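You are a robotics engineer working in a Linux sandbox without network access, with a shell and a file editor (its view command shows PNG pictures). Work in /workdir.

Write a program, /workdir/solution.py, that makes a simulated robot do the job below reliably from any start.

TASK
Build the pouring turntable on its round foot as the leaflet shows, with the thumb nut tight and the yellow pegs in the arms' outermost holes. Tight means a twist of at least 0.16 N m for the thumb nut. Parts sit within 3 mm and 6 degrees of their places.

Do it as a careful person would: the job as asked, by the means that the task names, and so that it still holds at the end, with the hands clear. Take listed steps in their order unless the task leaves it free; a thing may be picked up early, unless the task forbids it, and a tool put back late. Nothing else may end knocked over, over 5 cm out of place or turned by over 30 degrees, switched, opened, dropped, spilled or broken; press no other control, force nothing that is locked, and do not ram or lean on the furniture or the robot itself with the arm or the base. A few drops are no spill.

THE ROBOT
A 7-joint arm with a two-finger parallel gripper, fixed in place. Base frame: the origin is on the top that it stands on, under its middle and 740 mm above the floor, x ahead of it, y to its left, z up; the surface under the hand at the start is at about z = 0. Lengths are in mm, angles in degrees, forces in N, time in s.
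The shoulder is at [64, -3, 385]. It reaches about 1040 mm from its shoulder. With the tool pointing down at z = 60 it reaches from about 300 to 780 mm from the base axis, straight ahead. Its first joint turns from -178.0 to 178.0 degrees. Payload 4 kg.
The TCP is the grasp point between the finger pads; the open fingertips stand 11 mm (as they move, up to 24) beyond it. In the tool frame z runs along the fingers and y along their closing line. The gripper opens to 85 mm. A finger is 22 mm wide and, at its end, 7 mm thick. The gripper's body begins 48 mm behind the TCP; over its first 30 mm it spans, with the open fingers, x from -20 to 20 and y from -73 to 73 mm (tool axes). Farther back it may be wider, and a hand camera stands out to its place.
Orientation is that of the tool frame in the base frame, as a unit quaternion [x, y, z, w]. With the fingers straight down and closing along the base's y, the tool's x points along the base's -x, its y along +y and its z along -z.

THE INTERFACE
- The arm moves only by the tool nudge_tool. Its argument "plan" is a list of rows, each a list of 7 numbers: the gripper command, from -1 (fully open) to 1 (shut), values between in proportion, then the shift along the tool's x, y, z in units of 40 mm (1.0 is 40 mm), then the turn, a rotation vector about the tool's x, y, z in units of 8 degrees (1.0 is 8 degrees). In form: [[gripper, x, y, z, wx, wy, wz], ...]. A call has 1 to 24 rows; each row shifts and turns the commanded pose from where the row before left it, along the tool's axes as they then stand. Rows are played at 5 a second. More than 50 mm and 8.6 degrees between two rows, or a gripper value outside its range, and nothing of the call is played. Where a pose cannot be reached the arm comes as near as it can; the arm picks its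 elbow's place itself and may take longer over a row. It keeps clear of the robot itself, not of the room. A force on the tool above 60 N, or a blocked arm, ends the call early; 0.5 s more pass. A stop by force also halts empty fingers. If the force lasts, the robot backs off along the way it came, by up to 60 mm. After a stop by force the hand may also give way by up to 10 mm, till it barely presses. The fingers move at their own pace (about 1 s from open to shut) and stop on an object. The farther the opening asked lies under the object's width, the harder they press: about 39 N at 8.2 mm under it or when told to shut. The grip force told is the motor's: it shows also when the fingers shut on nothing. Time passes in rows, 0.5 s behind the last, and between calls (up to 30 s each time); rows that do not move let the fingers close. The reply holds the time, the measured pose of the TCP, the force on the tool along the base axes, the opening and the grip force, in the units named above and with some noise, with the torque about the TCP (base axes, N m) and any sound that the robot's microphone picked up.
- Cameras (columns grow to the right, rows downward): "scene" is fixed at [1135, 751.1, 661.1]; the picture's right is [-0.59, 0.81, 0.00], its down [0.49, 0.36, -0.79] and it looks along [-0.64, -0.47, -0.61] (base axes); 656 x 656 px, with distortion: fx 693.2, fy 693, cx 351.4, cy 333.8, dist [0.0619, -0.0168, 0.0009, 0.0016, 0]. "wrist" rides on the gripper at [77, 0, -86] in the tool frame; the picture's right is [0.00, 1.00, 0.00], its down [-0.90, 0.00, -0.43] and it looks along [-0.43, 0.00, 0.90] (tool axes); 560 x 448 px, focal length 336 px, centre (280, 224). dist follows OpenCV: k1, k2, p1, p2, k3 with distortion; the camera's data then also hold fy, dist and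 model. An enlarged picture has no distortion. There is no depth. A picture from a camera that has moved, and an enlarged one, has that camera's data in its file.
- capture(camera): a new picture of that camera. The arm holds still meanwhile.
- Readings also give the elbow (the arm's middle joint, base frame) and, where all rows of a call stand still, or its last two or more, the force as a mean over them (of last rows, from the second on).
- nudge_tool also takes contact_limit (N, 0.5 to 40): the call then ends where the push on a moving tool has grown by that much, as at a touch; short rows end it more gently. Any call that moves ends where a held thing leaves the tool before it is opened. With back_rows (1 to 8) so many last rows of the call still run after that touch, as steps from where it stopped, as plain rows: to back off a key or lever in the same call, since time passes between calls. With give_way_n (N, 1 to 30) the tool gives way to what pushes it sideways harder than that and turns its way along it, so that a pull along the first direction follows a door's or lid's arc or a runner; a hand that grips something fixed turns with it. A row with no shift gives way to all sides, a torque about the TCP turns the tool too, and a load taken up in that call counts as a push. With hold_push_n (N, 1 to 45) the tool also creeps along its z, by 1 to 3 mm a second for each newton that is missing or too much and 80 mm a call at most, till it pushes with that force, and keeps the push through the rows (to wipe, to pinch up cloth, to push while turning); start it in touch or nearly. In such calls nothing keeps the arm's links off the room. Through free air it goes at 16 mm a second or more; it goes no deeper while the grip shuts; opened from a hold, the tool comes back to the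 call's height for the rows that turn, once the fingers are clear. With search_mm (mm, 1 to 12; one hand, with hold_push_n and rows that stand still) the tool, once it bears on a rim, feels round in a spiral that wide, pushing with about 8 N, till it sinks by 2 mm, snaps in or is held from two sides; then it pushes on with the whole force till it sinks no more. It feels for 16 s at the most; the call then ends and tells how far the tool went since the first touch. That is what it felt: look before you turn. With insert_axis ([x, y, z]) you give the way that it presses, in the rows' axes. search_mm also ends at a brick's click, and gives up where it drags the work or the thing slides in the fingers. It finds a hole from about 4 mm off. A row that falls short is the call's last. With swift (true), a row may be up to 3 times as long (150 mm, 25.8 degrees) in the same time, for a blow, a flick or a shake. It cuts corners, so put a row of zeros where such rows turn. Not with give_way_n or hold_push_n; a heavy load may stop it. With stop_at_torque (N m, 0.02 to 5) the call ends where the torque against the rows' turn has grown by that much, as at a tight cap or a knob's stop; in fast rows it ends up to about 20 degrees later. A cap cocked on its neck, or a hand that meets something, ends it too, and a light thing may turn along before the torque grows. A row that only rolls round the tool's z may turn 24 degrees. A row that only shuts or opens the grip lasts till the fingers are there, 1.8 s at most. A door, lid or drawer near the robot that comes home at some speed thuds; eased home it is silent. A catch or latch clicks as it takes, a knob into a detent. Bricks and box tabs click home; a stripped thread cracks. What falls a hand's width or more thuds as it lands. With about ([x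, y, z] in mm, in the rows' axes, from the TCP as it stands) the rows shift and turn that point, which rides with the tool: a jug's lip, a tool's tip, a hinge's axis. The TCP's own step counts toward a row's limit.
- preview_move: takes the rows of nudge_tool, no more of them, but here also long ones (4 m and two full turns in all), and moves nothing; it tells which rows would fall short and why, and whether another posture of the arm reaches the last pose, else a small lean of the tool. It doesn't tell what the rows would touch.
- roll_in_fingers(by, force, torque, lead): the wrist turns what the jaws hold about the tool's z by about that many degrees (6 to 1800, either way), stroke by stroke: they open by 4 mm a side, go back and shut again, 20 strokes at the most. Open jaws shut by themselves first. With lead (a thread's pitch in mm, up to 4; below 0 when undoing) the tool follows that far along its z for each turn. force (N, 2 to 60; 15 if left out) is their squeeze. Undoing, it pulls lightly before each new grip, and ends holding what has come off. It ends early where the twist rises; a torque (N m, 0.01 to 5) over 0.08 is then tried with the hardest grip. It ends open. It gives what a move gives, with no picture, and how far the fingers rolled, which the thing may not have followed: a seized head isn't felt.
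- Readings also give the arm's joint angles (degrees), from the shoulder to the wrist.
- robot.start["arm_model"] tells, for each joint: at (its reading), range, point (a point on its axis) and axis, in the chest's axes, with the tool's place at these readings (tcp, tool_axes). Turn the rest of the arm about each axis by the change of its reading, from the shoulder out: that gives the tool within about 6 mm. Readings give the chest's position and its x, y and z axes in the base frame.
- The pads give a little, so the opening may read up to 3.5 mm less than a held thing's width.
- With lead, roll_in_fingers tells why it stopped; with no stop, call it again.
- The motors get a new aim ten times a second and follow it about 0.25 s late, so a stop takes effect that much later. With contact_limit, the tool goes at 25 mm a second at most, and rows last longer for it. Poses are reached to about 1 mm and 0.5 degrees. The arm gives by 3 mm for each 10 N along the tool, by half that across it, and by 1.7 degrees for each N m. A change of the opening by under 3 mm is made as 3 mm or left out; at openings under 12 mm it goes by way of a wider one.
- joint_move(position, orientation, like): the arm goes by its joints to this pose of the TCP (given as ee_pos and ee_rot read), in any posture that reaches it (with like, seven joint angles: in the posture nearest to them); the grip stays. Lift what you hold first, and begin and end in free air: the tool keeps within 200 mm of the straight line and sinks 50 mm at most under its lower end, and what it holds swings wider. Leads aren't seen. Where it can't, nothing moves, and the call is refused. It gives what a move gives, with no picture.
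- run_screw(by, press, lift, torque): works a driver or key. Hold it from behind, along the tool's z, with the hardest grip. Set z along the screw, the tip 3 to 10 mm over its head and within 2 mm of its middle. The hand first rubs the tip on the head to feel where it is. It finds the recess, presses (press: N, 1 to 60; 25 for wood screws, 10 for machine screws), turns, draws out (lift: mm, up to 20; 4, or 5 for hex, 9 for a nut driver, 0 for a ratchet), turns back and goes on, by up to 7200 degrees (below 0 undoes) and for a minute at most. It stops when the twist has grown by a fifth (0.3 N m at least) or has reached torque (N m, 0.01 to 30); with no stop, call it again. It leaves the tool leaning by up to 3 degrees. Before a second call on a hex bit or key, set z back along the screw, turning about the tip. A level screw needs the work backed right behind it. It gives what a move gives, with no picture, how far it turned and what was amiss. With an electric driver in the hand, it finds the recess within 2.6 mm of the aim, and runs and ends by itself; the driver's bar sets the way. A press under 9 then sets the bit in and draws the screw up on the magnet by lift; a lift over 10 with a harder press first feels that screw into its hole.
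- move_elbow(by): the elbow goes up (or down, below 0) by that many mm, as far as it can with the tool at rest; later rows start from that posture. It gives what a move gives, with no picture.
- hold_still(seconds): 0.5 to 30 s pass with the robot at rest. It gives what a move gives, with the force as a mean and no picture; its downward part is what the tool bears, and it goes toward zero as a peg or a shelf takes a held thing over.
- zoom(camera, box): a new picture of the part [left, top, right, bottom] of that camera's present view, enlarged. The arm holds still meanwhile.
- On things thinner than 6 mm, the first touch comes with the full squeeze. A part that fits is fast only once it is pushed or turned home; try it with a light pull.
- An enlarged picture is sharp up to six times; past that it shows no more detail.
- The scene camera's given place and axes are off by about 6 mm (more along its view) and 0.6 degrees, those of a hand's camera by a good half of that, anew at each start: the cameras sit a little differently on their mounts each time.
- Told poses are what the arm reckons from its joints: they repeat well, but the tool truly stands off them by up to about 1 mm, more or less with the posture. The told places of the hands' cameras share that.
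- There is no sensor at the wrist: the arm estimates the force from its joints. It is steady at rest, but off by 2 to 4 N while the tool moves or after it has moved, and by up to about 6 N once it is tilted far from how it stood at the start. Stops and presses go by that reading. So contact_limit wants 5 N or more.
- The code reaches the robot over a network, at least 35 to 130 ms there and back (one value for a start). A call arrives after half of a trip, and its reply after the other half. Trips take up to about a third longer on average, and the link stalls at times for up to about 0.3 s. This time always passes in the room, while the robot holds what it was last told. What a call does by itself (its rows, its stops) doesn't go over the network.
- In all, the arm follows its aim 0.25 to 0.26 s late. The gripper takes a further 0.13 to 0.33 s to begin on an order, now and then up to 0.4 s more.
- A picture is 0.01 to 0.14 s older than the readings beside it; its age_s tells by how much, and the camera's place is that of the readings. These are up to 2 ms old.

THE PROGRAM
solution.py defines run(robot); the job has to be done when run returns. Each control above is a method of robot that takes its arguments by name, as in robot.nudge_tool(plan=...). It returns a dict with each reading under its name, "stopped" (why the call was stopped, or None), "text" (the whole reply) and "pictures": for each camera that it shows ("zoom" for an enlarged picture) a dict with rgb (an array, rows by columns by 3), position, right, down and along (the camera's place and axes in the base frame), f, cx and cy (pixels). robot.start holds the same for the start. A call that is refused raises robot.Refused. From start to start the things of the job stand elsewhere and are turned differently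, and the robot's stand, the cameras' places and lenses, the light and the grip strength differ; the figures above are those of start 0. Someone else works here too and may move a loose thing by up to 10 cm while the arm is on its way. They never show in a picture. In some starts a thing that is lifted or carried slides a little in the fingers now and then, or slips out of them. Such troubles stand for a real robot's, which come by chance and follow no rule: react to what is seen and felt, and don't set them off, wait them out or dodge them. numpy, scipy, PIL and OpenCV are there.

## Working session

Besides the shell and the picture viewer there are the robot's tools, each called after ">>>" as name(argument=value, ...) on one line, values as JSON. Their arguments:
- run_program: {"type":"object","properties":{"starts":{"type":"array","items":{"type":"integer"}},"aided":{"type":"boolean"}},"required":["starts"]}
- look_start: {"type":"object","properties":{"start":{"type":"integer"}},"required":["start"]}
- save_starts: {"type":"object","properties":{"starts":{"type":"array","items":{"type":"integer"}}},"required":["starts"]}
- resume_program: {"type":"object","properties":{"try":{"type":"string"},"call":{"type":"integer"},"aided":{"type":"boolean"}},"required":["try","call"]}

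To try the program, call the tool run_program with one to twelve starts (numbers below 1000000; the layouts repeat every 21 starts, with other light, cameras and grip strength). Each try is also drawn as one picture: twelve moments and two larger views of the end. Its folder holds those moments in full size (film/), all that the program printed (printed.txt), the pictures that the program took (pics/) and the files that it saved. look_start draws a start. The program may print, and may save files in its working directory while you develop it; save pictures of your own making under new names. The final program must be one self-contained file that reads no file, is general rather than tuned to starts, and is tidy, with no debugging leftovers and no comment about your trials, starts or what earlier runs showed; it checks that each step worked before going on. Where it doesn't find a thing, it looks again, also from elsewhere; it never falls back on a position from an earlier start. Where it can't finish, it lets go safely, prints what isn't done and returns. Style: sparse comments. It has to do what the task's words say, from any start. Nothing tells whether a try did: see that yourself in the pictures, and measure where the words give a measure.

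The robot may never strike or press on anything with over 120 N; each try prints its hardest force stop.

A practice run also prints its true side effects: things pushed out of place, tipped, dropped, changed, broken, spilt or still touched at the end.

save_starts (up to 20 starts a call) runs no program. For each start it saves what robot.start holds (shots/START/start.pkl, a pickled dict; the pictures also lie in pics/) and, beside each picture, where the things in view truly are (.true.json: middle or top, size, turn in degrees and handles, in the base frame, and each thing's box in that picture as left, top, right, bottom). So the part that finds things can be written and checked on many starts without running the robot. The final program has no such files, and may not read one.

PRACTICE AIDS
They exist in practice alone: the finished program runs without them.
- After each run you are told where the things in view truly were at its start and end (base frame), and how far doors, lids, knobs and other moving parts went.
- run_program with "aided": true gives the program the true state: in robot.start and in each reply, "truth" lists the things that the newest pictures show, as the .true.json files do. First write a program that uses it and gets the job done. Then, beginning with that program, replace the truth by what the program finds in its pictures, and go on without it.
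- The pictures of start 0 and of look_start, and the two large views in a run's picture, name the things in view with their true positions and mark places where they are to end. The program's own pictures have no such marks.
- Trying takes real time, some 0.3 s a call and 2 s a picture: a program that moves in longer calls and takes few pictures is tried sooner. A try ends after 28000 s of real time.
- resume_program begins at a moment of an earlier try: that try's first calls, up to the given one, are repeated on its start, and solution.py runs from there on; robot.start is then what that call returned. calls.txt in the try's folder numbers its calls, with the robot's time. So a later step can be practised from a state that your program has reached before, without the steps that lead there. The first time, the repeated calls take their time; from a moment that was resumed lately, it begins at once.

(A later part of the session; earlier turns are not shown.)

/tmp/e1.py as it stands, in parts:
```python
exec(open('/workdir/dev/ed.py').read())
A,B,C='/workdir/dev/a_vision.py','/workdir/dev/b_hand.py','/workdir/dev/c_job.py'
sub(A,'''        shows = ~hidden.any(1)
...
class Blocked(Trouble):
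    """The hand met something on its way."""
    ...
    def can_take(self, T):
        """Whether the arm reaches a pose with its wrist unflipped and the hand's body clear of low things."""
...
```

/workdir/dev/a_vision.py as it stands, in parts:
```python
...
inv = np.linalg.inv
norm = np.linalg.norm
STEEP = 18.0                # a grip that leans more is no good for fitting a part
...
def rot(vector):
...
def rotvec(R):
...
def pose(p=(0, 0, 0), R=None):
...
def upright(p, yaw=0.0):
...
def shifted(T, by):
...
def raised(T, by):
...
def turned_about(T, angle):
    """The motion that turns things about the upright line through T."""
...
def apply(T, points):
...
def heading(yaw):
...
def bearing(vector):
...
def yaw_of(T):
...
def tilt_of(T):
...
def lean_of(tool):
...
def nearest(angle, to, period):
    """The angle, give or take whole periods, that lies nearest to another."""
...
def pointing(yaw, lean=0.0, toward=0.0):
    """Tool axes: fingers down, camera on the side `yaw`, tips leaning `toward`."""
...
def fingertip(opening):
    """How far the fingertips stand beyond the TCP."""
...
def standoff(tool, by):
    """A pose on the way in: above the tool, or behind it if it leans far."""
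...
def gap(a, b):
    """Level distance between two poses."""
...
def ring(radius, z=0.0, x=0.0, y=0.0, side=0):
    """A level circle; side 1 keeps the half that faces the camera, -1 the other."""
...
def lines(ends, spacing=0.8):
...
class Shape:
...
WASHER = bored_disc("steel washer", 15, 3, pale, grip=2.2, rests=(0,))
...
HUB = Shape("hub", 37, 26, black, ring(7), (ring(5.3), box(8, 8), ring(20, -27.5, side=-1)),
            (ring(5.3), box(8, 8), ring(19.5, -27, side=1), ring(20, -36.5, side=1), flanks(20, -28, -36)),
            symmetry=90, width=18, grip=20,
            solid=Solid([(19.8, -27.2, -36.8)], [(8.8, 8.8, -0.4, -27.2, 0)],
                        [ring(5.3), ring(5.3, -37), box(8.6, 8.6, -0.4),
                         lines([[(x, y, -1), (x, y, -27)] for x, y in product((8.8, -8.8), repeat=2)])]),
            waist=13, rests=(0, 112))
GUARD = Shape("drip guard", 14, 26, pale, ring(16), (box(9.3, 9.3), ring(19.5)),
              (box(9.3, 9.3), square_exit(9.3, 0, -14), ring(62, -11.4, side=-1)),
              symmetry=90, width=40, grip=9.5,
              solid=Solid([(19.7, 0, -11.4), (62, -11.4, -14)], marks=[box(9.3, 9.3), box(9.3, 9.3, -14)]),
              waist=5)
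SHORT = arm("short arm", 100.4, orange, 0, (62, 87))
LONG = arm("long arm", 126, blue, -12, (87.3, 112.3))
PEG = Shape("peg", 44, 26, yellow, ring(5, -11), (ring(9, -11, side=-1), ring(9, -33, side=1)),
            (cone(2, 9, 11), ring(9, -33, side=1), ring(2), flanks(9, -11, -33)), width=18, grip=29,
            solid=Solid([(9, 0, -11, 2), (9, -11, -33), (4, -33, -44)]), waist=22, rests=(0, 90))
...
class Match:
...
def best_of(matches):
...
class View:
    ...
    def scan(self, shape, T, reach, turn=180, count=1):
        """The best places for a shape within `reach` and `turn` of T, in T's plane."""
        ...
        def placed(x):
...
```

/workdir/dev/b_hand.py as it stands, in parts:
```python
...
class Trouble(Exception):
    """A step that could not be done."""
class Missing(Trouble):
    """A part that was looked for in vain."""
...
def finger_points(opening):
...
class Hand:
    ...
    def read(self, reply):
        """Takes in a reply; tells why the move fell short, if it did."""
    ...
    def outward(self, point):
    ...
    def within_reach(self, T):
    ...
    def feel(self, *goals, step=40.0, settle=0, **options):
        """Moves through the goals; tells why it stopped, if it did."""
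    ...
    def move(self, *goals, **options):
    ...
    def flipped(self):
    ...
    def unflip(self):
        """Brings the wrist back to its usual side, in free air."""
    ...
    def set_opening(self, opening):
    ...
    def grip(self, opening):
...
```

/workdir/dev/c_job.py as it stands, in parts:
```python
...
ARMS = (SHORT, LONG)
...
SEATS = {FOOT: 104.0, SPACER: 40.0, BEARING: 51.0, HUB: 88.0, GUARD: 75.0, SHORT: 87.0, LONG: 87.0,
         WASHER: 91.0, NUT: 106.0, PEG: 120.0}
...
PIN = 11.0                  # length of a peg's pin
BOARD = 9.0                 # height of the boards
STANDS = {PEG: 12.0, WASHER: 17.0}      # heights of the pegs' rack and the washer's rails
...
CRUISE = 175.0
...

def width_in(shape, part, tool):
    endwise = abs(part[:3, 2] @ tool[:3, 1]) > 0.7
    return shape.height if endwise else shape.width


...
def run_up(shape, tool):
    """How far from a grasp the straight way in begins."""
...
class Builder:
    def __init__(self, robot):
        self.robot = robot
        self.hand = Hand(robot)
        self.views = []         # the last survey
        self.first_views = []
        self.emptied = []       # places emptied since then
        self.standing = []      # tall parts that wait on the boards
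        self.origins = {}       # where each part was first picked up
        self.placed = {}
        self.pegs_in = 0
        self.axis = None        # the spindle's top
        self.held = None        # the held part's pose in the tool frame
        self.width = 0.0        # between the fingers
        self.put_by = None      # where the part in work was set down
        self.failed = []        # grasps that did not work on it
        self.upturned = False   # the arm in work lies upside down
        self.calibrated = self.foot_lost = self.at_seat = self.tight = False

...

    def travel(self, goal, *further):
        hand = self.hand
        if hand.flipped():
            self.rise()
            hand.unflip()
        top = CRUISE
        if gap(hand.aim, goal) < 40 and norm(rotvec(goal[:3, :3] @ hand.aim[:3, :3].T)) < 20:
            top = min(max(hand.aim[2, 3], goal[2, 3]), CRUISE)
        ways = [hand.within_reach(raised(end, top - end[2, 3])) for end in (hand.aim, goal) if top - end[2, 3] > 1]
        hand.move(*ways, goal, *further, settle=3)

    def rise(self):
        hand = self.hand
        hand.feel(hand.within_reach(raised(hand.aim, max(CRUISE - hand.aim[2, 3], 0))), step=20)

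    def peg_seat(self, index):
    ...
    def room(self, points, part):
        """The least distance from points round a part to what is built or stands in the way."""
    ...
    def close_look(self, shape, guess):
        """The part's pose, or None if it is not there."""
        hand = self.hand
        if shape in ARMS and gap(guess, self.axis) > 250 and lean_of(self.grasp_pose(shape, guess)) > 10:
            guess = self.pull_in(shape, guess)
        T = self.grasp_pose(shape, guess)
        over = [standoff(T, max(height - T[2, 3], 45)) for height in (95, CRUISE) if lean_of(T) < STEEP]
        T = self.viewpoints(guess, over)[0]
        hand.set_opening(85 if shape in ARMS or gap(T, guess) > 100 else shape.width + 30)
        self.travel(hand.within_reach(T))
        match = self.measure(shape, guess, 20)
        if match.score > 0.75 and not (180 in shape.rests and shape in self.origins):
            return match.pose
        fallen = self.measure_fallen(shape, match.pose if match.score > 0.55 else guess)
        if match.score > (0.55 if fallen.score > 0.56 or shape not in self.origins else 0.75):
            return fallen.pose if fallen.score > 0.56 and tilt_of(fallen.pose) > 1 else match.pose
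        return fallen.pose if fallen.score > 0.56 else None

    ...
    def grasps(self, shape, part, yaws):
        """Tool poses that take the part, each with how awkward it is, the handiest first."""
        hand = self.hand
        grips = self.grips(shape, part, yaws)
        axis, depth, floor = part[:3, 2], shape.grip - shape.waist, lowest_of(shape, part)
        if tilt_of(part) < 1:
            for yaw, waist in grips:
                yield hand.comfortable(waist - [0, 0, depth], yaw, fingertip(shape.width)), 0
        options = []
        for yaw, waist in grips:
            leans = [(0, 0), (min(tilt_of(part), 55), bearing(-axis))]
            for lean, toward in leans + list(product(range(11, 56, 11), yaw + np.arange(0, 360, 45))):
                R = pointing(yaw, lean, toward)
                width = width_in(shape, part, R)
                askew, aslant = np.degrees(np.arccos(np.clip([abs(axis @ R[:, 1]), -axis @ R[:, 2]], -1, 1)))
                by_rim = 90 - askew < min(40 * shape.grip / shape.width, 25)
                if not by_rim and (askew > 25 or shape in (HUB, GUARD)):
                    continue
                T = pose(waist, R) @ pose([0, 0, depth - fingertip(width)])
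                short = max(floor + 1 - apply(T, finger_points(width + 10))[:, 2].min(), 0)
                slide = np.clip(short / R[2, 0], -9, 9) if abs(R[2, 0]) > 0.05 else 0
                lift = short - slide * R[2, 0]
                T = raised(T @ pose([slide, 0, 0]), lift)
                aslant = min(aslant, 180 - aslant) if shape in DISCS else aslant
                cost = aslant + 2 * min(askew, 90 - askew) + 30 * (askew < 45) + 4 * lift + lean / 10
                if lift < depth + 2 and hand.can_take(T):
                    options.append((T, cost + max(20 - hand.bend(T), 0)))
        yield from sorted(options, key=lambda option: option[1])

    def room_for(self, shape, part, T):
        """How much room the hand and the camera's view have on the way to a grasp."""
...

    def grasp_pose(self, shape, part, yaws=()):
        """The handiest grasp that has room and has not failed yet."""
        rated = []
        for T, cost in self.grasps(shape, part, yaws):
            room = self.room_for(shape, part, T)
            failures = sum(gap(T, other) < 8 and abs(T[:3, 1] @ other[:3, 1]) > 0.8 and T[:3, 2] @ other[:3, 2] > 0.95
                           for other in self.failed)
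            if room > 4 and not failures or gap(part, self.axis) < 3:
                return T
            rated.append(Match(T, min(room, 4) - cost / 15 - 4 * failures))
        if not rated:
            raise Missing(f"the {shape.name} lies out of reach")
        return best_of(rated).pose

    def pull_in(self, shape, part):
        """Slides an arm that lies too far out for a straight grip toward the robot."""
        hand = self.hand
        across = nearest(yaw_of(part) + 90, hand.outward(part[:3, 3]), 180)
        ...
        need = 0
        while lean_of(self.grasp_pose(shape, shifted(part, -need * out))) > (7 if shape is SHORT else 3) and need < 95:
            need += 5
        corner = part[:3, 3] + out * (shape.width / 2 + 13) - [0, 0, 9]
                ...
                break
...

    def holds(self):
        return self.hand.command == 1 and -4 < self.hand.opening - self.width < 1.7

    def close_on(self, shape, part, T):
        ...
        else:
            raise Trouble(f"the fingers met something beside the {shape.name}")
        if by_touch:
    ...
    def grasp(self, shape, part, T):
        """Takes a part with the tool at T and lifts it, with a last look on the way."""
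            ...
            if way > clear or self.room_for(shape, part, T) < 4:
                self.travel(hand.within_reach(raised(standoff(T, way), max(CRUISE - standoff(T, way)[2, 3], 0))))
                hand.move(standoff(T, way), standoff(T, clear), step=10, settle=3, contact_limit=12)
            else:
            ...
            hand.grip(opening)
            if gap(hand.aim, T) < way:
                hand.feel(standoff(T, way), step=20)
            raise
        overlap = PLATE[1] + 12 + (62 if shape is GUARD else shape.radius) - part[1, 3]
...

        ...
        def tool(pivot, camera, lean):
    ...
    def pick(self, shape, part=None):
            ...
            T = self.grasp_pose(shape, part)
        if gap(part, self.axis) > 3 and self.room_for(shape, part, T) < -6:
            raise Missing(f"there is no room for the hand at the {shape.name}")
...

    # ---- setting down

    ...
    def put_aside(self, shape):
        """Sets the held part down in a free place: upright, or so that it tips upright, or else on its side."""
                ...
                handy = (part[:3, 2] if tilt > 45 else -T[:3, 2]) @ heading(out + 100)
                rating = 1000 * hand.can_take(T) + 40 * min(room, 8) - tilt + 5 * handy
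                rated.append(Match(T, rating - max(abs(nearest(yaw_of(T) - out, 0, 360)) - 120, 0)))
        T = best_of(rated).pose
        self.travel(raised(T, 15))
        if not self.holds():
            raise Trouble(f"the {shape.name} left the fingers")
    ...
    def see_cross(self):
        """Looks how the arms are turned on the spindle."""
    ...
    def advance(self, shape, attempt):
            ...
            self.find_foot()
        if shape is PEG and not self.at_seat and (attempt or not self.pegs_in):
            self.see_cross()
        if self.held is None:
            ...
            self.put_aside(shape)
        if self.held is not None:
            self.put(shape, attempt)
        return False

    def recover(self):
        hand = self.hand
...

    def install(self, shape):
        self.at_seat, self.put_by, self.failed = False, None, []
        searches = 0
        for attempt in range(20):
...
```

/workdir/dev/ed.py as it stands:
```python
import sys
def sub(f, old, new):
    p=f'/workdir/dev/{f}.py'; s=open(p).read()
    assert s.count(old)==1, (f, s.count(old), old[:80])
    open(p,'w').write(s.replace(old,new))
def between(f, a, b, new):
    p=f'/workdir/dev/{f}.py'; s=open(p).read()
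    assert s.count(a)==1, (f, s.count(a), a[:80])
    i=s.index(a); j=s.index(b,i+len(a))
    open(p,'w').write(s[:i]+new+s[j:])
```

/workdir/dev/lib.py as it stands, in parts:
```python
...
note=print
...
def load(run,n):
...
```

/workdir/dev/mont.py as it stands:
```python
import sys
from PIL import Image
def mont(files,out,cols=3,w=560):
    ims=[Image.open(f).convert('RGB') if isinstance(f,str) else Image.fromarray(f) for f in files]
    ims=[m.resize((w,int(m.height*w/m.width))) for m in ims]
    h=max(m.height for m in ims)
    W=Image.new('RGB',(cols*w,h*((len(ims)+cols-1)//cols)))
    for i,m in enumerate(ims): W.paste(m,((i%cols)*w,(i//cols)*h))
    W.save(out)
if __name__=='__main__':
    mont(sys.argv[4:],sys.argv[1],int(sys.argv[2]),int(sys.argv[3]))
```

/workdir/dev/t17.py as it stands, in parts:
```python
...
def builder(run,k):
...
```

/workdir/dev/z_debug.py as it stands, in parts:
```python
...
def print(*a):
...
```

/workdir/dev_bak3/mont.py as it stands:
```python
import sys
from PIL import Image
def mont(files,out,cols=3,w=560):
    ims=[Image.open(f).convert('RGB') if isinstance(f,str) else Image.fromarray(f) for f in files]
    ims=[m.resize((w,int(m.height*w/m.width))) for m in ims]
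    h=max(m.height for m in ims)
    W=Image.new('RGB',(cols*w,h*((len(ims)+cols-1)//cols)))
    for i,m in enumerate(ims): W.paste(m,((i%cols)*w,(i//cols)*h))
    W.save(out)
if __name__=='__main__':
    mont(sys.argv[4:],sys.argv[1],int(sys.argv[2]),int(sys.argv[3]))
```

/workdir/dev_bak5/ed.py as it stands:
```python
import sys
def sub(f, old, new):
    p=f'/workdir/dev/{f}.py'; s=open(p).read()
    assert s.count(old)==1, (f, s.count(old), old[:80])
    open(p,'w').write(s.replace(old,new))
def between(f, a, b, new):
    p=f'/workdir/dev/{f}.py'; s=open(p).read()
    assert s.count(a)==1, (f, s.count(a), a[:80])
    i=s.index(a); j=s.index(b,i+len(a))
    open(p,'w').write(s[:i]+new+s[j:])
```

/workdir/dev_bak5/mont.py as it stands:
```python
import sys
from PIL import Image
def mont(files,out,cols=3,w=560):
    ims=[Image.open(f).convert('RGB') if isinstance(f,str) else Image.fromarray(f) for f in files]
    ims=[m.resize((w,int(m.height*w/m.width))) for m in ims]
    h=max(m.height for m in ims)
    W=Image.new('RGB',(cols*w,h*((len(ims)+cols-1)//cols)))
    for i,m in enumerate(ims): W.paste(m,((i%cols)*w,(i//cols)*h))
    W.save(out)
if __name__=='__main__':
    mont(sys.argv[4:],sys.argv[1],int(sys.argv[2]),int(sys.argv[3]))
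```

```bash
cd /workdir; sed -i "s#^A,B,C=.*#A,B,C='a_vision','b_hand','c_job'#" /tmp/e1.py; python3 /tmp/e1.py; cat > /tmp/e2.py <<'E'
exec(open('/workdir/dev/ed.py').read())
A,B,C='a_vision','b_hand','c_job'
between(C,'    def travel(self, goal, *further):','    def rise(self):','''    def overhead(self, T):
        """The pose from which the hand crosses the table; a steep lean is taken out on the way up."""
        straight = pose([*T[:2, 3], HIGH], pointing(yaw_of(T)))
        if lean_of(T) > STEEP and self.hand.can_take(straight):
            return straight
        return self.hand.within_reach(lifted(T))

    def travel(self, goal):
        hand = self.hand
        if hand.flipped():
            self.rise()
            hand.unflip()
        ends = (hand.aim, goal)
        if gap(*ends) < 40 and norm(rotvec(goal[:3, :3] @ hand.aim[:3, :3].T)) < 20:
            ways = [hand.within_reach(lifted(end, min(max(hand.aim[2, 3], goal[2, 3]), CRUISE))) for end in ends]
        else:
            ways = map(self.overhead, ends)
        hand.move(*[way for way, end in zip(ways, ends) if norm((way - end)[:3, 3]) > 1], goal, settle=3)

''')
sub(C,'''        hand.feel(hand.within_reach(raised(hand.aim, max(CRUISE - hand.aim[2, 3], 0))), step=20)
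''','''        hand.feel(hand.within_reach(lifted(hand.aim)), step=20)
''')
sub(C,'''def width_in(shape''','''def lifted(T, height=CRUISE):
    return raised(T, max(height - T[2, 3], 0))


def width_in(shape''')
sub(C,'''        if shape in ARMS and gap(guess, self.axis) > 250 and lean_of(self.grasp_pose(shape, guess)) > 10:
''','''        if shape in ARMS and gap(guess, self.axis) > 250 and self.stretch(shape, guess) > 10:
''')
sub(C,'''        while lean_of(self.grasp_pose(shape, shifted(part, -need * out))) > (7 if shape is SHORT else 3) and need < 95:
''','''        while self.stretch(shape, shifted(part, -need * out)) > (7 if shape is SHORT else 3) and need < 95:
''')
sub(C,'''    def pull_in(self, shape, part):''','''    def stretch(self, shape, part):
        """How far the hand has to lean to reach a part."""
        return lean_of(next(self.grasps(shape, upright(part[:3, 3], yaw_of(part)), ()))[0])

    def pull_in(self, shape, part):''')
sub(C,'''                if lift < depth + 2 and hand.can_take(T):
''','''                tips = apply(inv(part) @ T, [(x, 0, fingertip(width) - back) for x in (-11, 11) for back in (0, 25)])
                if lift > depth + 2 or shape is HUB and tips[:, 2].min() < -FLANGE:
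                    continue
                if hand.can_take(T) and hand.can_take(hand.within_reach(lifted(standoff(T, run_up(shape, T))))):
''')
sub(C,'''BOARD = 9.0 ''','''FLANGE = 24.5               # the fingers go no farther down the hub's shank
BOARD = 9.0 ''')
sub(A,'''waist=13, rests=(0, 112))''','''waist=11, rests=(0, 112))''')
sub(C,'''            raise Trouble(f"the fingers met something beside the {shape.name}")''','''            raise Blocked(f"the fingers met something beside the {shape.name}")''')
sub(C,'''                self.travel(hand.within_reach(raised(standoff(T, way), max(CRUISE - standoff(T, way)[2, 3], 0))))
''','''                self.travel(hand.within_reach(lifted(standoff(T, way))))
''')
sub(C,'''            if gap(hand.aim, T) < way:
                hand.feel(standoff(T, way), step=20)
''','''            if norm((hand.aim - T)[:3, 3]) < way:
                hand.feel(standoff(T, way), step=20)
''')
between(C,'''        if gap(part, self.axis) > 3 and self.room_for(shape, part, T) < -6:''','''    # ---- setting down''','''        room = self.room_for(shape, part, T) if gap(part, self.axis) > 3 else np.inf
        if room < 4 and self.make_way(part):
            return
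        if room < -6:
            self.failed.append(T)
            raise Missing(f"there is no room for the hand at the {shape.name}")
        try:
            self.grasp(shape, part, T)
        except Blocked:
            if shape in (*ARMS, WASHER) and tilt_of(part) < 1 and level < STANDS[WASHER] - 2:
                self.slide(shape, part, T)
            raise

''')
sub(C,'''    def holds(self):''','''    def slide(self, shape, part, T):
        """Presses the shut fingertips on a flat part and draws it to where the hand has more room."""
        hand = self.hand
        ways = [25 * heading(yaw_of(part) + turn) for turn in range(90, 450, 180 if shape in ARMS else 60)]
        ways.sort(key=lambda way: way[0] / 25 - min(self.room_for(shape, shifted(part, way), shifted(T, way)), 12))
        way = ways[self.slides % len(ways)]
        self.slides += 1
        touch = raised(T, part[2, 3] - apply(T, finger_points(0))[:, 2].min())
        hand.grip(0)
        hand.move(standoff(touch, 8), step=8, settle=1, contact_limit=10)
        hand.feel(raised(touch, -5), step=3, settle=1, contact_limit=8)
        note("slide", shape.name, way, (hand.pose - touch)[:3, 3], hand.reply["ft_force"])
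        if abs(hand.pose[2, 3] - touch[2, 3]) < 3:
            pressed = raised(touch, hand.pose[2, 3] - touch[2, 3] - 2.5)
            hand.feel(pressed, pressed, shifted(pressed, way), step=5, contact_limit=25)
            note("slid", (hand.pose - touch)[:3, 3], hand.reply["ft_force"])
            self.put_by = shifted(part, (hand.pose - touch)[:3, 3] * [1, 1, 0])
        hand.move(raised(hand.aim, 8), standoff(raised(hand.aim, 8), run_up(shape, T)), step=10)

    def make_way(self, part):
        """Turns the crossed arms so that a part below them lies between two; tells if it did."""
        hand = self.hand
        if LONG not in self.placed or part[2, 3] > SEATS[GUARD] + 10 or gap(part, self.axis) > 190:
            return False
        turn = nearest(bearing((part - self.axis)[:, 3]) + 45 - yaw_of(self.placed[LONG]), 0, 90)
        if abs(turn) < 10:
            return False
        yaw = nearest(yaw_of(self.placed[LONG]), hand.outward(self.axis[:, 3]) + 25 - turn / 2, 90)
        T = pose([*self.axis[:2, 3], SEATS[LONG] - 9 + fingertip(38)] + 52 * heading(yaw), pointing(yaw))
        hand.set_opening(38)
        self.travel(raised(T, 45))
        hand.move(T, step=8, contact_limit=8)
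        hand.feel(*[turned_about(self.axis, angle) @ T for angle in np.linspace(0, turn + 3 * np.sign(turn), 16)],
                  settle=2, contact_limit=12)
        note("turned", turn, yaw_of(hand.pose) - yaw, hand.reply["ft_force"], hand.reply["torque"])
        self.see_cross()
        self.put_by = part
        return True

    def holds(self):''')
sub(C,'''        self.upturned = False   # the arm''','''        self.slides = 0         # how often it was drawn aside
        self.upturned = False   # the arm''')
sub(C,'''        self.at_seat, self.put_by, self.failed = False, None, []
''','''        self.at_seat, self.put_by, self.failed, self.slides = False, None, [], 0
''')
sub(C,'''                rating = 1000 * hand.can_take(T) + 40 * min(room, 8) - tilt + 5 * handy
                rated.append(Match(T, rating - max(abs(nearest(yaw_of(T) - out, 0, 360)) - 120, 0)))
        T = best_of(rated).pose
        self.travel(raised(T, 15))
''','''                rating = 1000 * (hand.can_take(T) - self.failures(T)) + 40 * min(room, 8) - tilt + 5 * handy
                rated.append(Match(T, rating - max(abs(nearest(yaw_of(T) - out, 0, 360)) - 120, 0)))
        T = best_of(rated).pose
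        self.failed.append(T)
        self.travel(raised(T, 15))
        self.failed.pop()
''')
between(C,'''            failures = sum(gap(T, other)''','''            if room > 4 and not failures''','''            failures = self.failures(T)
''')
sub(C,'''    def grasp_pose(self, shape, part, yaws=()):''','''    def failures(self, T):
        """How often the tool has failed at about this pose."""
        return sum(gap(T, other) < 8 and abs(T[:3, 1] @ other[:3, 1]) > 0.8 and T[:3, 2] @ other[:3, 2] > 0.95
                   for other in self.failed)

    def grasp_pose(self, shape, part, yaws=()):''')
sub(C,'''        if self.held is not None:
            with suppress(Trouble, self.robot.Refused):
                self.put_aside(shape)
        return False
''','''        if self.held is not None:
            self.abandon(shape)
        return False
''')
sub(C,'''    def install(self, shape):''','''    def abandon(self, shape):
        """Sets the held part down, in a free place or else right below."""
        hand = self.hand
        with suppress(Trouble, self.robot.Refused):
            self.put_aside(shape)
        if self.held is not None:
            hand.feel(raised(hand.aim, -hand.aim[2, 3]), step=8, contact_limit=8)
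            hand.grip(self.width + 12)

    def install(self, shape):''')
E
python3 /tmp/e2.py; sh dev/mk.sh; grep -n "further\|CRUISE" dev/c_job.py dev/drops.py; cat dev/lib.py; cat dev/t17.py | head -40
```

```text
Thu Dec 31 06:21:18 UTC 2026
dev/c_job.py:23:CRUISE = 175.0
dev/c_job.py:42:def lifted(T, height=CRUISE):
dev/c_job.py:132:            ways = [hand.within_reach(lifted(end, min(max(hand.aim[2, 3], goal[2, 3]), CRUISE))) for end in ends]
dev/c_job.py:285:        around = [pose([*(part[:2, 3] + 110 * heading(yaw)[:2]), CRUISE], pointing(yaw))
dev/c_job.py:314:        over = [standoff(T, max(height - T[2, 3], 45)) for height in (95, CRUISE) if lean_of(T) < STEEP]
dev/c_job.py:863:            self.travel(pose([*seat[:2, 3], CRUISE], pointing(hand.outward(seat[:, 3]))))
dev/drops.py:14:    b.travel(hand.within_reach(pose([min(o[0, 3], 760), o[1, 3], CRUISE], b.tool_for(shape, b.expected_seat(shape), hand.outward(b.axis[:, 3]) + 30)[:3, :3])))
dev/drops.py:21:    poses = hand.path(hand.aim, raised(goal, max(CRUISE - goal[2, 3], 0)), hand.joints[6], 40)[0] + [goal]
dev/drops.py:36:        self.travel(pose([300, 330, CRUISE], self.hand.aim[:3, :3])) if 0 else None
import sys,pickle,re,glob,json

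from PIL import Image
exec(''.join(open(f'/workdir/dev/{f}.py').read() for f in ("a_vision","b_hand","c_job")))
note=print
np.set_printoptions(suppress=True,linewidth=220,precision=2)
def load(run,n):
    d=pickle.load(open(f'/workdir/runs/{run}/v{n:03d}.pkl','rb')); v=View(d['picture'],d['tool'],inv(d['tool']@MOUNT)@d['camera'],d['opening']); v.n=n; return v
def scanr(v,T,mk,vals):
    eye=apply(inv(T),v.camera[:3,3]); res=[]
    for a in vals:
        p,t=mk(a)(eye); e,n,vis,f=v._edges(apply(T,p),t@T[:3,:3].T,3)
        miss=abs(((v.project(apply(T,p))-e)*n).sum(1))
        res.append((f&(miss<0.8)).sum()/max(vis.sum(),15))
    res=np.array(res)
    return [(round(float(vals[i]),2),round(float(res[i]),2)) for i in range(1,len(vals)-1) if res[i]>=res[i-1] and res[i]>res[i+1] and res[i]>.3]
def heldviews(run,name='peg'):
    out=[];last=None
    for l in open(f'/workdir/runs/{run}/log.txt'):
        m=re.match(r'\s+fit v(\d+) ',l)
        if m: last=int(m[1])
        m=re.match(r'\* held '+name+r' expected \[(.*?)\] moved',l)
        if m: out.append((last,np.array([float(x) for x in m[1].split()])))
    return out
def draw(v,shape,T,scale=2,gain=1.5):
    im=cv2.resize(np.clip(v.rgb*gain,0,255).astype(np.uint8),None,fx=scale,fy=scale,interpolation=cv2.INTER_CUBIC); eye=apply(inv(T),v.camera[:3,3])
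    for o in shape.edges or shape.outlines:
        for u in v.project(apply(T,o(eye)[0])):
            ok=v.sample(v.clear,u[None,None])[0,0]>.5
            cv2.circle(im,(int(round((u[0]+.5)*scale-.5)),int(round((u[1]+.5)*scale-.5))),2,(255,0,255) if ok else (0,255,255),-1)
    return im
exec(open('/workdir/dev/lib.py').read())
import time,os
SH={s.name:s for s in STACK+(PEG,FOOT)}
def builder(run,k):
    d,h,t=pickle.load(open(f'/workdir/runs/{run}/state_{k}.pkl','rb'))
    hand=Hand.__new__(Hand); hand.__dict__.update(h)
    b=Builder.__new__(Builder); b.__dict__.update(d); b.hand=hand; b.put_by=None; b.standing=d.get('standing',[])
    for k in ('origins','placed'): setattr(b,k,{SH[n]:T for n,T in d[k].items() if n in SH})
    return b
def drops(pat):
    for f in sorted(glob.glob(f'/workdir/runs/{pat}/log.txt')):
        run=f.split('/')[-2]; k=0
        for l in open(f):
            m=re.match(r'\* ==== install .* state_(\d+)',l)
            if m: k=int(m[1])
            m=re.match(r'\* DROP (.*?) \d row.*axis \[(.*?)\] truth (.*) next v (\d+)',l)
            if m: yield run,k,SH[m[1]],[float(x) for x in m[2].split()],eval(m[3]),int(m[4])
if __name__=='__main__':
  for run,k,sh,ax,tr,n in drops(sys.argv[1]):
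    tr=[t for t in tr if not (sh is PEG and t[2]<20)]
    if tr and all(min(t[2],180-t[2])<12 for t in tr) : continue
    b=builder(run,k); b.axis=pose([*ax,104]); 
    while abs(load(run,n).tool[2,3]-325)>2: n+=1
    b.views=[load(run,n),load(run,n+1)]
    t=time.time(); flat=b.candidates(sh,STANDS.get(sh,BOARD)+sh.height)
    fal=b.fallen_candidates(sh,3,b.views) if sh not in KEYED else []
    def show(ms): return ' '.join(('**' if any(norm(middle_of(sh,m.pose)[:2]-x[0][:2])<22 for x in tr) else '')+f'({middle_of(sh,m.pose)[0]:.0f},{middle_of(sh,m.pose)[1]:.0f})@{tilt_of(m.pose):.0f}={m.score:.2f}' for m in ms)
    print(run,n,sh.name,[(x[0],x[2]) for x in tr],f't={time.time()-t:.1f}','\n   flat',show(flat[:4]),'\n   fallen',show(fal[:7]))
  if len(sys.argv)>2:
    b=builder('020_start19',0); b.axis=pose([434.5,231.4,104]); sh=SPACER; tr=[]
    for ns in ((9,10),(14,15,16)):
        b.views=[load('020_start19',n) for n in ns]
        print('   flat',show(b.candidates(sh,21)[:4]),'\n   fallen',show(b.fallen_candidates(sh,3,b.views)[:7]))
```

```bash
cd /workdir; cat > /tmp/e3.py <<'E'
exec(open('/workdir/dev/ed.py').read())
A,B,C='a_vision','b_hand','c_job'
sub(C,'''        if shape is PEG and not self.at_seat and (attempt or not self.pegs_in):
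''','''        if LONG in self.placed and not self.at_seat and (attempt or shape is PEG and not self.pegs_in):
''')
E
python3 /tmp/e3.py; cat > dev/t30.py <<'E'
src=open('/workdir/dev/t17.py').read().split("if __name__")[0]; exec(src)
note=lambda *a:None
b=builder('026_start19',8); b.failed=[]; b.emptied=[]; b.standing=[]; b.pegs_in=2
rng=np.random.default_rng(int(sys.argv[1]))
print(b.axis[:3,3])
for i in range(22):
    r=rng.uniform(90,150); a=rng.uniform(0,360); y=rng.uniform(0,360); cy=rng.uniform(0,180)
    mid=b.axis[:3,3]*[1,1,0]+r*heading(a)+[0,0,9]
    part=pose(mid,rot([0,0,y])@rot([0,90,0]))@pose([0,0,22])
    out=[]
    t=time.time()
    for c in (cy,nearest(a+45,cy,90)):
        b.placed[LONG]=upright([*b.axis[:2,3],87],c); b.placed[SHORT]=upright([*b.axis[:2,3],87],c+90)
        try:
            T=b.grasp_pose(PEG,part); out.append(f'room {b.room_for(PEG,part,T):5.1f} lean {lean_of(T):3.0f} w {width_in(PEG,part,T)}')
        except Missing: out.append('none')
    print(f'r {r:.0f} a {a:3.0f} axis-rel {nearest(y-a,0,180):4.0f} off-diag {nearest(a+45-cy,0,90):4.0f}',mid[:2].round(),out,f'{time.time()-t:.1f}s')
E
python3 dev/t30.py 1 > /tmp/o1 & python3 dev/t30.py 2 > /tmp/o2; wait; cat /tmp/o1 /tmp/o2
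```

```text
Traceback (most recent call last):
  File "/workdir/dev/t30.py", line 3, in <module>
    b=builder('026_start19',8); b.failed=[]; b.emptied=[]; b.standing=[]; b.pegs_in=2
  File "<string>", line 5, in builder
FileNotFoundError: [Errno 2] No such file or directory: '/workdir/runs/026_start19/state_8.pkl'
Traceback (most recent call last):
  File "/workdir/dev/t30.py", line 3, in <module>
    b=builder('026_start19',8); b.failed=[]; b.emptied=[]; b.standing=[]; b.pegs_in=2
  File "<string>", line 5, in builder
FileNotFoundError: [Errno 2] No such file or directory: '/workdir/runs/026_start19/state_8.pkl'
```

```bash
cd /workdir; ls runs/026_start19/state*; sed -i "s/'026_start19',8/'026_start19',7/" dev/t30.py; python3 dev/t30.py 1 > /tmp/o1 & python3 dev/t30.py 2 > /tmp/o2; wait; cat /tmp/o1 /tmp/o2
```

```text
runs/026_start19/state_0.pkl
runs/026_start19/state_1.pkl
runs/026_start19/state_2.pkl
runs/026_start19/state_3.pkl
runs/026_start19/state_4.pkl
runs/026_start19/state_5.pkl
runs/026_start19/state_6.pkl
runs/026_start19/state_7.pkl
[434.63 231.44 104.  ]
r 121 a 342 axis-rel   70 off-diag   36 [550. 194.] ['room   7.5 lean  33 w 44', 'room   8.9 lean  22 w 18'] 2.8s
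r 109 a 152 axis-rel  -34 off-diag   34 [338. 282.] ['room   5.0 lean  55 w 18', 'room   5.0 lean  55 w 18'] 5.5s
r 123 a  10 axis-rel   81 off-diag  -42 [556. 253.] ['room   4.8 lean  11 w 44', 'room   7.6 lean  11 w 18'] 2.0s
r 110 a 284 axis-rel    5 off-diag  -23 [461. 125.] ['room  -6.0 lean  33 w 18', 'room  -1.1 lean  11 w 18'] 6.4s
r 98 a 145 axis-rel  -72 off-diag  -37 [354. 288.] ['room  -5.0 lean  33 w 18', 'room   6.6 lean  22 w 44'] 6.4s
r 135 a 101 axis-rel   74 off-diag  -31 [409. 364.] ['room  12.1 lean  33 w 18', 'room   6.7 lean   0 w 18'] 0.6s
r 148 a 261 axis-rel  -66 off-diag  -14 [411.  86.] ['room   6.2 lean  11 w 44', 'room   6.2 lean  11 w 44'] 3.2s
r 100 a 349 axis-rel   17 off-diag   13 [532. 213.] ['room   3.8 lean  33 w 18', 'room   4.6 lean  33 w 18'] 5.9s
r 127 a 280 axis-rel  -59 off-diag  -21 [456. 106.] ['room   5.8 lean  22 w 44', 'room  -1.7 lean   0 w 18'] 8.4s
r 92 a 190 axis-rel  -25 off-diag   44 [344. 215.] ['room  -5.7 lean   0 w 18', 'room  -5.0 lean  11 w 18'] 6.7s
r 128 a 307 axis-rel   87 off-diag   35 [512. 129.] ['room  -1.7 lean  11 w 44', 'room  -0.5 lean  11 w 18'] 5.0s
r 140 a 183 axis-rel    1 off-diag    3 [294. 223.] ['room   7.1 lean  11 w 18', 'room   5.8 lean  11 w 18'] 0.1s
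r 99 a 295 axis-rel  -49 off-diag   18 [477. 142.] ['room  -1.5 lean  22 w 18', 'room   0.5 lean  22 w 18'] 8.2s
r 101 a 289 axis-rel  -40 off-diag  -41 [467. 135.] ['room  -7.2 lean  22 w 18', 'room  -0.9 lean  11 w 18'] 8.5s
r 141 a 310 axis-rel    5 off-diag    0 [526. 123.] ['room   5.2 lean  22 w 18', 'room   5.2 lean  22 w 18'] 3.2s
r 106 a   3 axis-rel   50 off-diag    8 [541. 236.] ['room   7.2 lean  33 w 18', 'room   6.8 lean  33 w 18'] 2.8s
r 140 a 101 axis-rel  -24 off-diag   31 [407. 369.] ['room  22.8 lean  33 w 18', 'room  30.4 lean  33 w 18'] 0.3s
r 138 a 347 axis-rel   67 off-diag   35 [569. 200.] ['room  15.8 lean  11 w 44', 'room   7.6 lean   0 w 18'] 1.7s
r 144 a 152 axis-rel   60 off-diag   13 [308. 298.] ['room  15.9 lean  22 w 18', 'room   5.0 lean  11 w 18'] 0.6s
r 130 a 331 axis-rel  -33 off-diag   36 [549. 168.] ['room   5.9 lean  22 w 18', 'room   6.9 lean  22 w 18'] 1.9s
r 130 a  88 axis-rel    8 off-diag    5 [438. 361.] ['room   7.4 lean   0 w 18', 'room  11.1 lean   0 w 18'] 1.2s
r 140 a  23 axis-rel  -85 off-diag   38 [564. 285.] ['room  15.2 lean  44 w 18', 'room   4.8 lean  11 w 18'] 0.9s
[434.63 231.44 104.  ]
r 106 a 107 axis-rel    6 off-diag  -44 [403. 332.] ['room   4.4 lean  22 w 18', 'room   7.0 lean  33 w 18'] 3.8s
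r 126 a 262 axis-rel  -15 off-diag   27 [418. 107.] ['room  -3.2 lean   0 w 18', 'room  -7.6 lean  33 w 18'] 6.4s
r 106 a 237 axis-rel  -34 off-diag  -15 [376. 142.] ['room  -6.7 lean  11 w 18', 'room  -6.3 lean  11 w 18'] 2.9s
r 116 a 241 axis-rel  -89 off-diag   -8 [378. 130.] ['room  -0.7 lean  11 w 44', 'room  -4.7 lean  11 w 18'] 7.4s
r 148 a 246 axis-rel   75 off-diag  -13 [374.  96.] ['room  -4.6 lean  11 w 18', 'room  -4.6 lean  11 w 18'] 3.9s
r 111 a 184 axis-rel  -43 off-diag   -1 [324. 224.] ['room   7.0 lean  33 w 18', 'room   7.0 lean  33 w 18'] 6.5s
r 109 a 333 axis-rel   17 off-diag  -17 [532. 181.] ['room   4.4 lean  22 w 18', 'room   6.8 lean  22 w 18'] 1.5s
r 96 a  38 axis-rel   35 off-diag   13 [511. 290.] ['room  -1.1 lean  22 w 18', 'room   0.4 lean  22 w 18'] 8.5s
r 131 a 306 axis-rel  -74 off-diag    8 [511. 125.] ['room  -1.5 lean  11 w 18', 'room  -1.5 lean  11 w 18'] 6.9s
r 121 a 214 axis-rel  -83 off-diag   -0 [334. 164.] ['room   5.8 lean  33 w 18', 'room   6.2 lean  33 w 18'] 3.6s
r 144 a 221 axis-rel   78 off-diag   -4 [326. 137.] ['room   9.9 lean  33 w 18', 'room   9.9 lean  33 w 18'] 5.5s
r 132 a 122 axis-rel   66 off-diag   38 [365. 343.] ['room   4.7 lean  33 w 18', 'room  11.3 lean  11 w 18'] 0.8s
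r 96 a  14 axis-rel   59 off-diag  -23 [528. 255.] ['room  -1.3 lean  22 w 18', 'room   0.5 lean  22 w 18'] 9.3s
r 144 a 301 axis-rel   18 off-diag  -10 [508. 108.] ['room  -3.8 lean  22 w 18', 'room  -4.4 lean  22 w 18'] 7.9s
r 126 a 276 axis-rel   51 off-diag   15 [447. 107.] ['room  -6.7 lean   0 w 18', 'room  -5.9 lean  11 w 18'] 6.7s
r 100 a  65 axis-rel  -28 off-diag   -0 [477. 323.] ['room   6.5 lean  33 w 18', 'room   6.5 lean  33 w 18'] 1.8s
r 91 a 300 axis-rel  -84 off-diag   -6 [480. 152.] ['room  -1.8 lean  33 w 18', 'room  -1.6 lean  22 w 44'] 1.6s
r 119 a 223 axis-rel  -42 off-diag   10 [348. 150.] ['room  -2.3 lean  11 w 18', 'room  -3.7 lean  22 w 44'] 1.5s
r 135 a 207 axis-rel   15 off-diag  -19 [314. 171.] ['room  -2.9 lean  22 w 18', 'room  -4.0 lean  11 w 18'] 1.1s
r 148 a  82 axis-rel  -14 off-diag   27 [456. 378.] ['room   6.6 lean   0 w 18', 'room   9.9 lean  11 w 18'] 0.1s
r 93 a 107 axis-rel   47 off-diag   10 [408. 320.] ['room   0.1 lean  22 w 18', 'room   0.5 lean  22 w 18'] 2.2s
r 91 a 107 axis-rel   77 off-diag    3 [408. 318.] ['room   0.5 lean  22 w 18', 'room   0.5 lean  22 w 18'] 2.0s
```

```bash
cd /workdir; cat > dev/t31.py <<'E'
exec(open('/workdir/dev/lib.py').read())
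from mont import mont
ims=[]
for r in ('020_start19','020_start21','020_start24','019_start10','026_start15','025_start9'):
    for n in (1,2): ims.append(load(r,n).rgb.astype(np.uint8))
mont(ims,'/tmp/m.png',4,420)
E
cd dev; python3 t31.py
```

```text
(no output)
```

View /tmp/m.png

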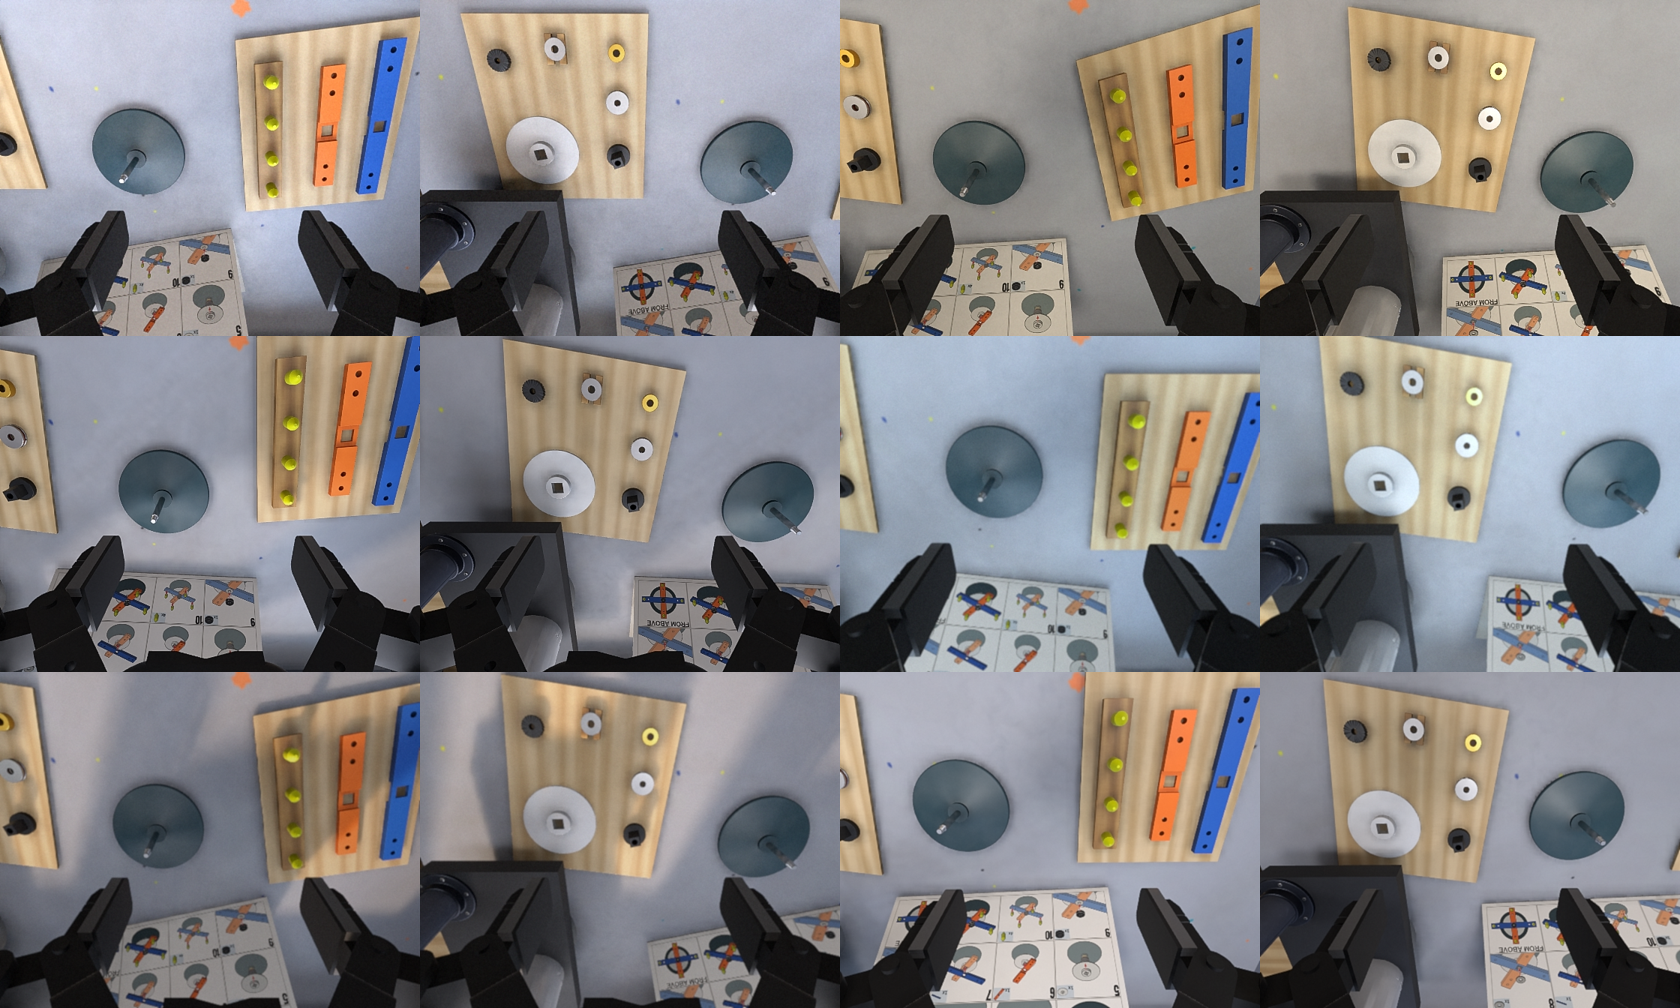

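```bash
cd /workdir; cat > dev/t32.py <<'E'
exec(open('/workdir/dev/lib.py').read())
import time,os
truth={}
for s in range(20):
    for f in glob.glob(f'/workdir/shots/{s}/pics/*.true.json'):
        for t in json.load(open(f))['things']:
            if 'leaflet' in t['name']: truth[s]=t
EDGE = Shape("leaflet's edge", 0, 210, any_colour, ring(2), (lines([[(-200, 0, 2), (200, 0, 2)]], 3),), symmetry=180)
seen=set()
for f in sorted(glob.glob('/workdir/runs/0[12]*/v002.pkl'),reverse=True):
    run=f.split('/')[-2]; s=int(run.split('start')[1])
    if s in seen or run<'013': continue
    seen.add(s)
    out=[]; t=time.time()
    for n in (1,2):
        v=load(run,n)
        if abs(v.tool[2,3]-325)>3: continue
        m=v.scan(EDGE,pose([450,40,0]),80,turn=22)[0]
        y=m.pose[1,3]+(450-m.pose[0,3])*np.tan(np.radians(yaw_of(m.pose)))
        out.append(f'x {m.pose[0,3]:.0f} y450 {y:.0f} yaw {yaw_of(m.pose):.0f} sc {m.score:.2f}')
    tr=truth.get(s%21); tt=''
    if tr:
        yaw=tr['yaw']-180; p=np.array(tr['centre'])+96.5*heading(yaw+90); tt=f'TRUE x {p[0]:.0f} y450 {p[1]+(450-p[0])*np.tan(np.radians(yaw)):.0f} yaw {nearest(yaw,0,360):.0f}'
    print(run,out,tt,f'{time.time()-t:.1f}')
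E
cd dev; python3 t32.py
```

```text
026_start19 ['x 509 y450 31 yaw 12 sc 0.56', 'x 372 y450 30 yaw 12 sc 0.56'] TRUE x 394 y450 37 yaw 13 0.4
026_start18 ['x 398 y450 69 yaw 9 sc 0.52', 'x 370 y450 69 yaw 9 sc 0.55'] TRUE x 369 y450 66 yaw 8 0.4
026_start17 ['x 456 y450 22 yaw 7 sc 0.62', 'x 381 y450 24 yaw 7 sc 0.50'] TRUE x 418 y450 24 yaw 6 0.4
026_start16 ['x 479 y450 55 yaw 5 sc 0.69', 'x 406 y450 51 yaw 5 sc 0.42'] TRUE x 447 y450 56 yaw 5 0.4
026_start15 ['x 511 y450 16 yaw 15 sc 0.74', 'x 437 y450 15 yaw 15 sc 0.39'] TRUE x 468 y450 17 yaw 15 0.4
026_start14 ['x 439 y450 46 yaw 2 sc 0.59', 'x 370 y450 47 yaw 2 sc 0.53'] TRUE x 405 y450 48 yaw 2 0.4
026_start13 ['x 521 y450 24 yaw 2 sc 0.75', 'x 406 y450 27 yaw 2 sc 0.49'] TRUE x 442 y450 35 yaw 2 0.4
026_start12 ['x 465 y450 33 yaw 6 sc 0.67', 'x 393 y450 33 yaw 6 sc 0.48'] TRUE x 425 y450 34 yaw 6 0.4
025_start9 ['x 505 y450 86 yaw 4 sc 0.78', 'x 439 y450 93 yaw 5 sc 0.47'] TRUE x 462 y450 96 yaw 3 0.4
025_start8 ['x 515 y450 64 yaw 2 sc 0.76', 'x 395 y450 61 yaw 2 sc 0.37'] TRUE x 471 y450 63 yaw 3 0.4
025_start7 ['x 467 y450 50 yaw 6 sc 0.68', 'x 396 y450 53 yaw 6 sc 0.47'] TRUE x 435 y450 50 yaw 5 0.4
025_start6 ['x 528 y450 69 yaw 1 sc 0.64', 'x 375 y450 70 yaw 2 sc 0.52']  0.4
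025_start11 ['x 530 y450 72 yaw -5 sc 0.86', 'x 460 y450 71 yaw -5 sc 0.30'] TRUE x 503 y450 75 yaw -5 0.4
025_start10 ['x 517 y450 33 yaw -9 sc 0.77', 'x 442 y450 29 yaw -9 sc 0.35']  0.4
024_start1 ['x 450 y450 48 yaw 1 sc 0.65', 'x 375 y450 49 yaw 1 sc 0.54']  0.4
024_start0 ['x 475 y450 36 yaw 5 sc 0.56', 'x 370 y450 35 yaw 5 sc 0.55']  0.4
023_start5 ['x 433 y450 55 yaw -1 sc 0.61', 'x 370 y450 57 yaw -1 sc 0.55']  0.4
023_start4 ['x 526 y450 9 yaw -4 sc 0.79', 'x 429 y450 7 yaw -2 sc 0.41'] TRUE x 464 y450 21 yaw -3 0.4
023_start3 ['x 525 y450 31 yaw -4 sc 0.76', 'x 416 y450 30 yaw -4 sc 0.44']  0.4
023_start2 ['x 528 y450 27 yaw -6 sc 0.81', 'x 375 y450 24 yaw -6 sc 0.39'] TRUE x 476 y450 33 yaw -6 0.4
020_start29 ['x 507 y450 60 yaw 2 sc 0.79', 'x 433 y450 58 yaw 2 sc 0.38'] TRUE x 471 y450 63 yaw 3 0.4
020_start28 ['x 471 y450 50 yaw 5 sc 0.65', 'x 396 y450 51 yaw 6 sc 0.45'] TRUE x 435 y450 50 yaw 5 0.4
020_start27 ['x 440 y450 61 yaw 1 sc 0.62', 'x 370 y450 59 yaw 1 sc 0.52']  0.4
020_start26 ['x 437 y450 62 yaw -2 sc 0.57', 'x 370 y450 63 yaw -1 sc 0.53']  0.4
020_start25 ['x 507 y450 21 yaw -2 sc 0.72', 'x 433 y450 24 yaw -2 sc 0.39'] TRUE x 464 y450 21 yaw -3 0.4
020_start24 ['x 486 y450 40 yaw -4 sc 0.71', 'x 414 y450 42 yaw -2 sc 0.40']  0.4
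020_start23 ['x 526 y450 27 yaw -5 sc 0.79', 'x 439 y450 27 yaw -6 sc 0.37'] TRUE x 476 y450 33 yaw -6 0.4
020_start22 ['x 448 y450 52 yaw 1 sc 0.61', 'x 381 y450 50 yaw 0 sc 0.49']  0.4
020_start21 ['x 419 y450 27 yaw 5 sc 0.57', 'x 370 y450 24 yaw 4 sc 0.58']  0.4
```

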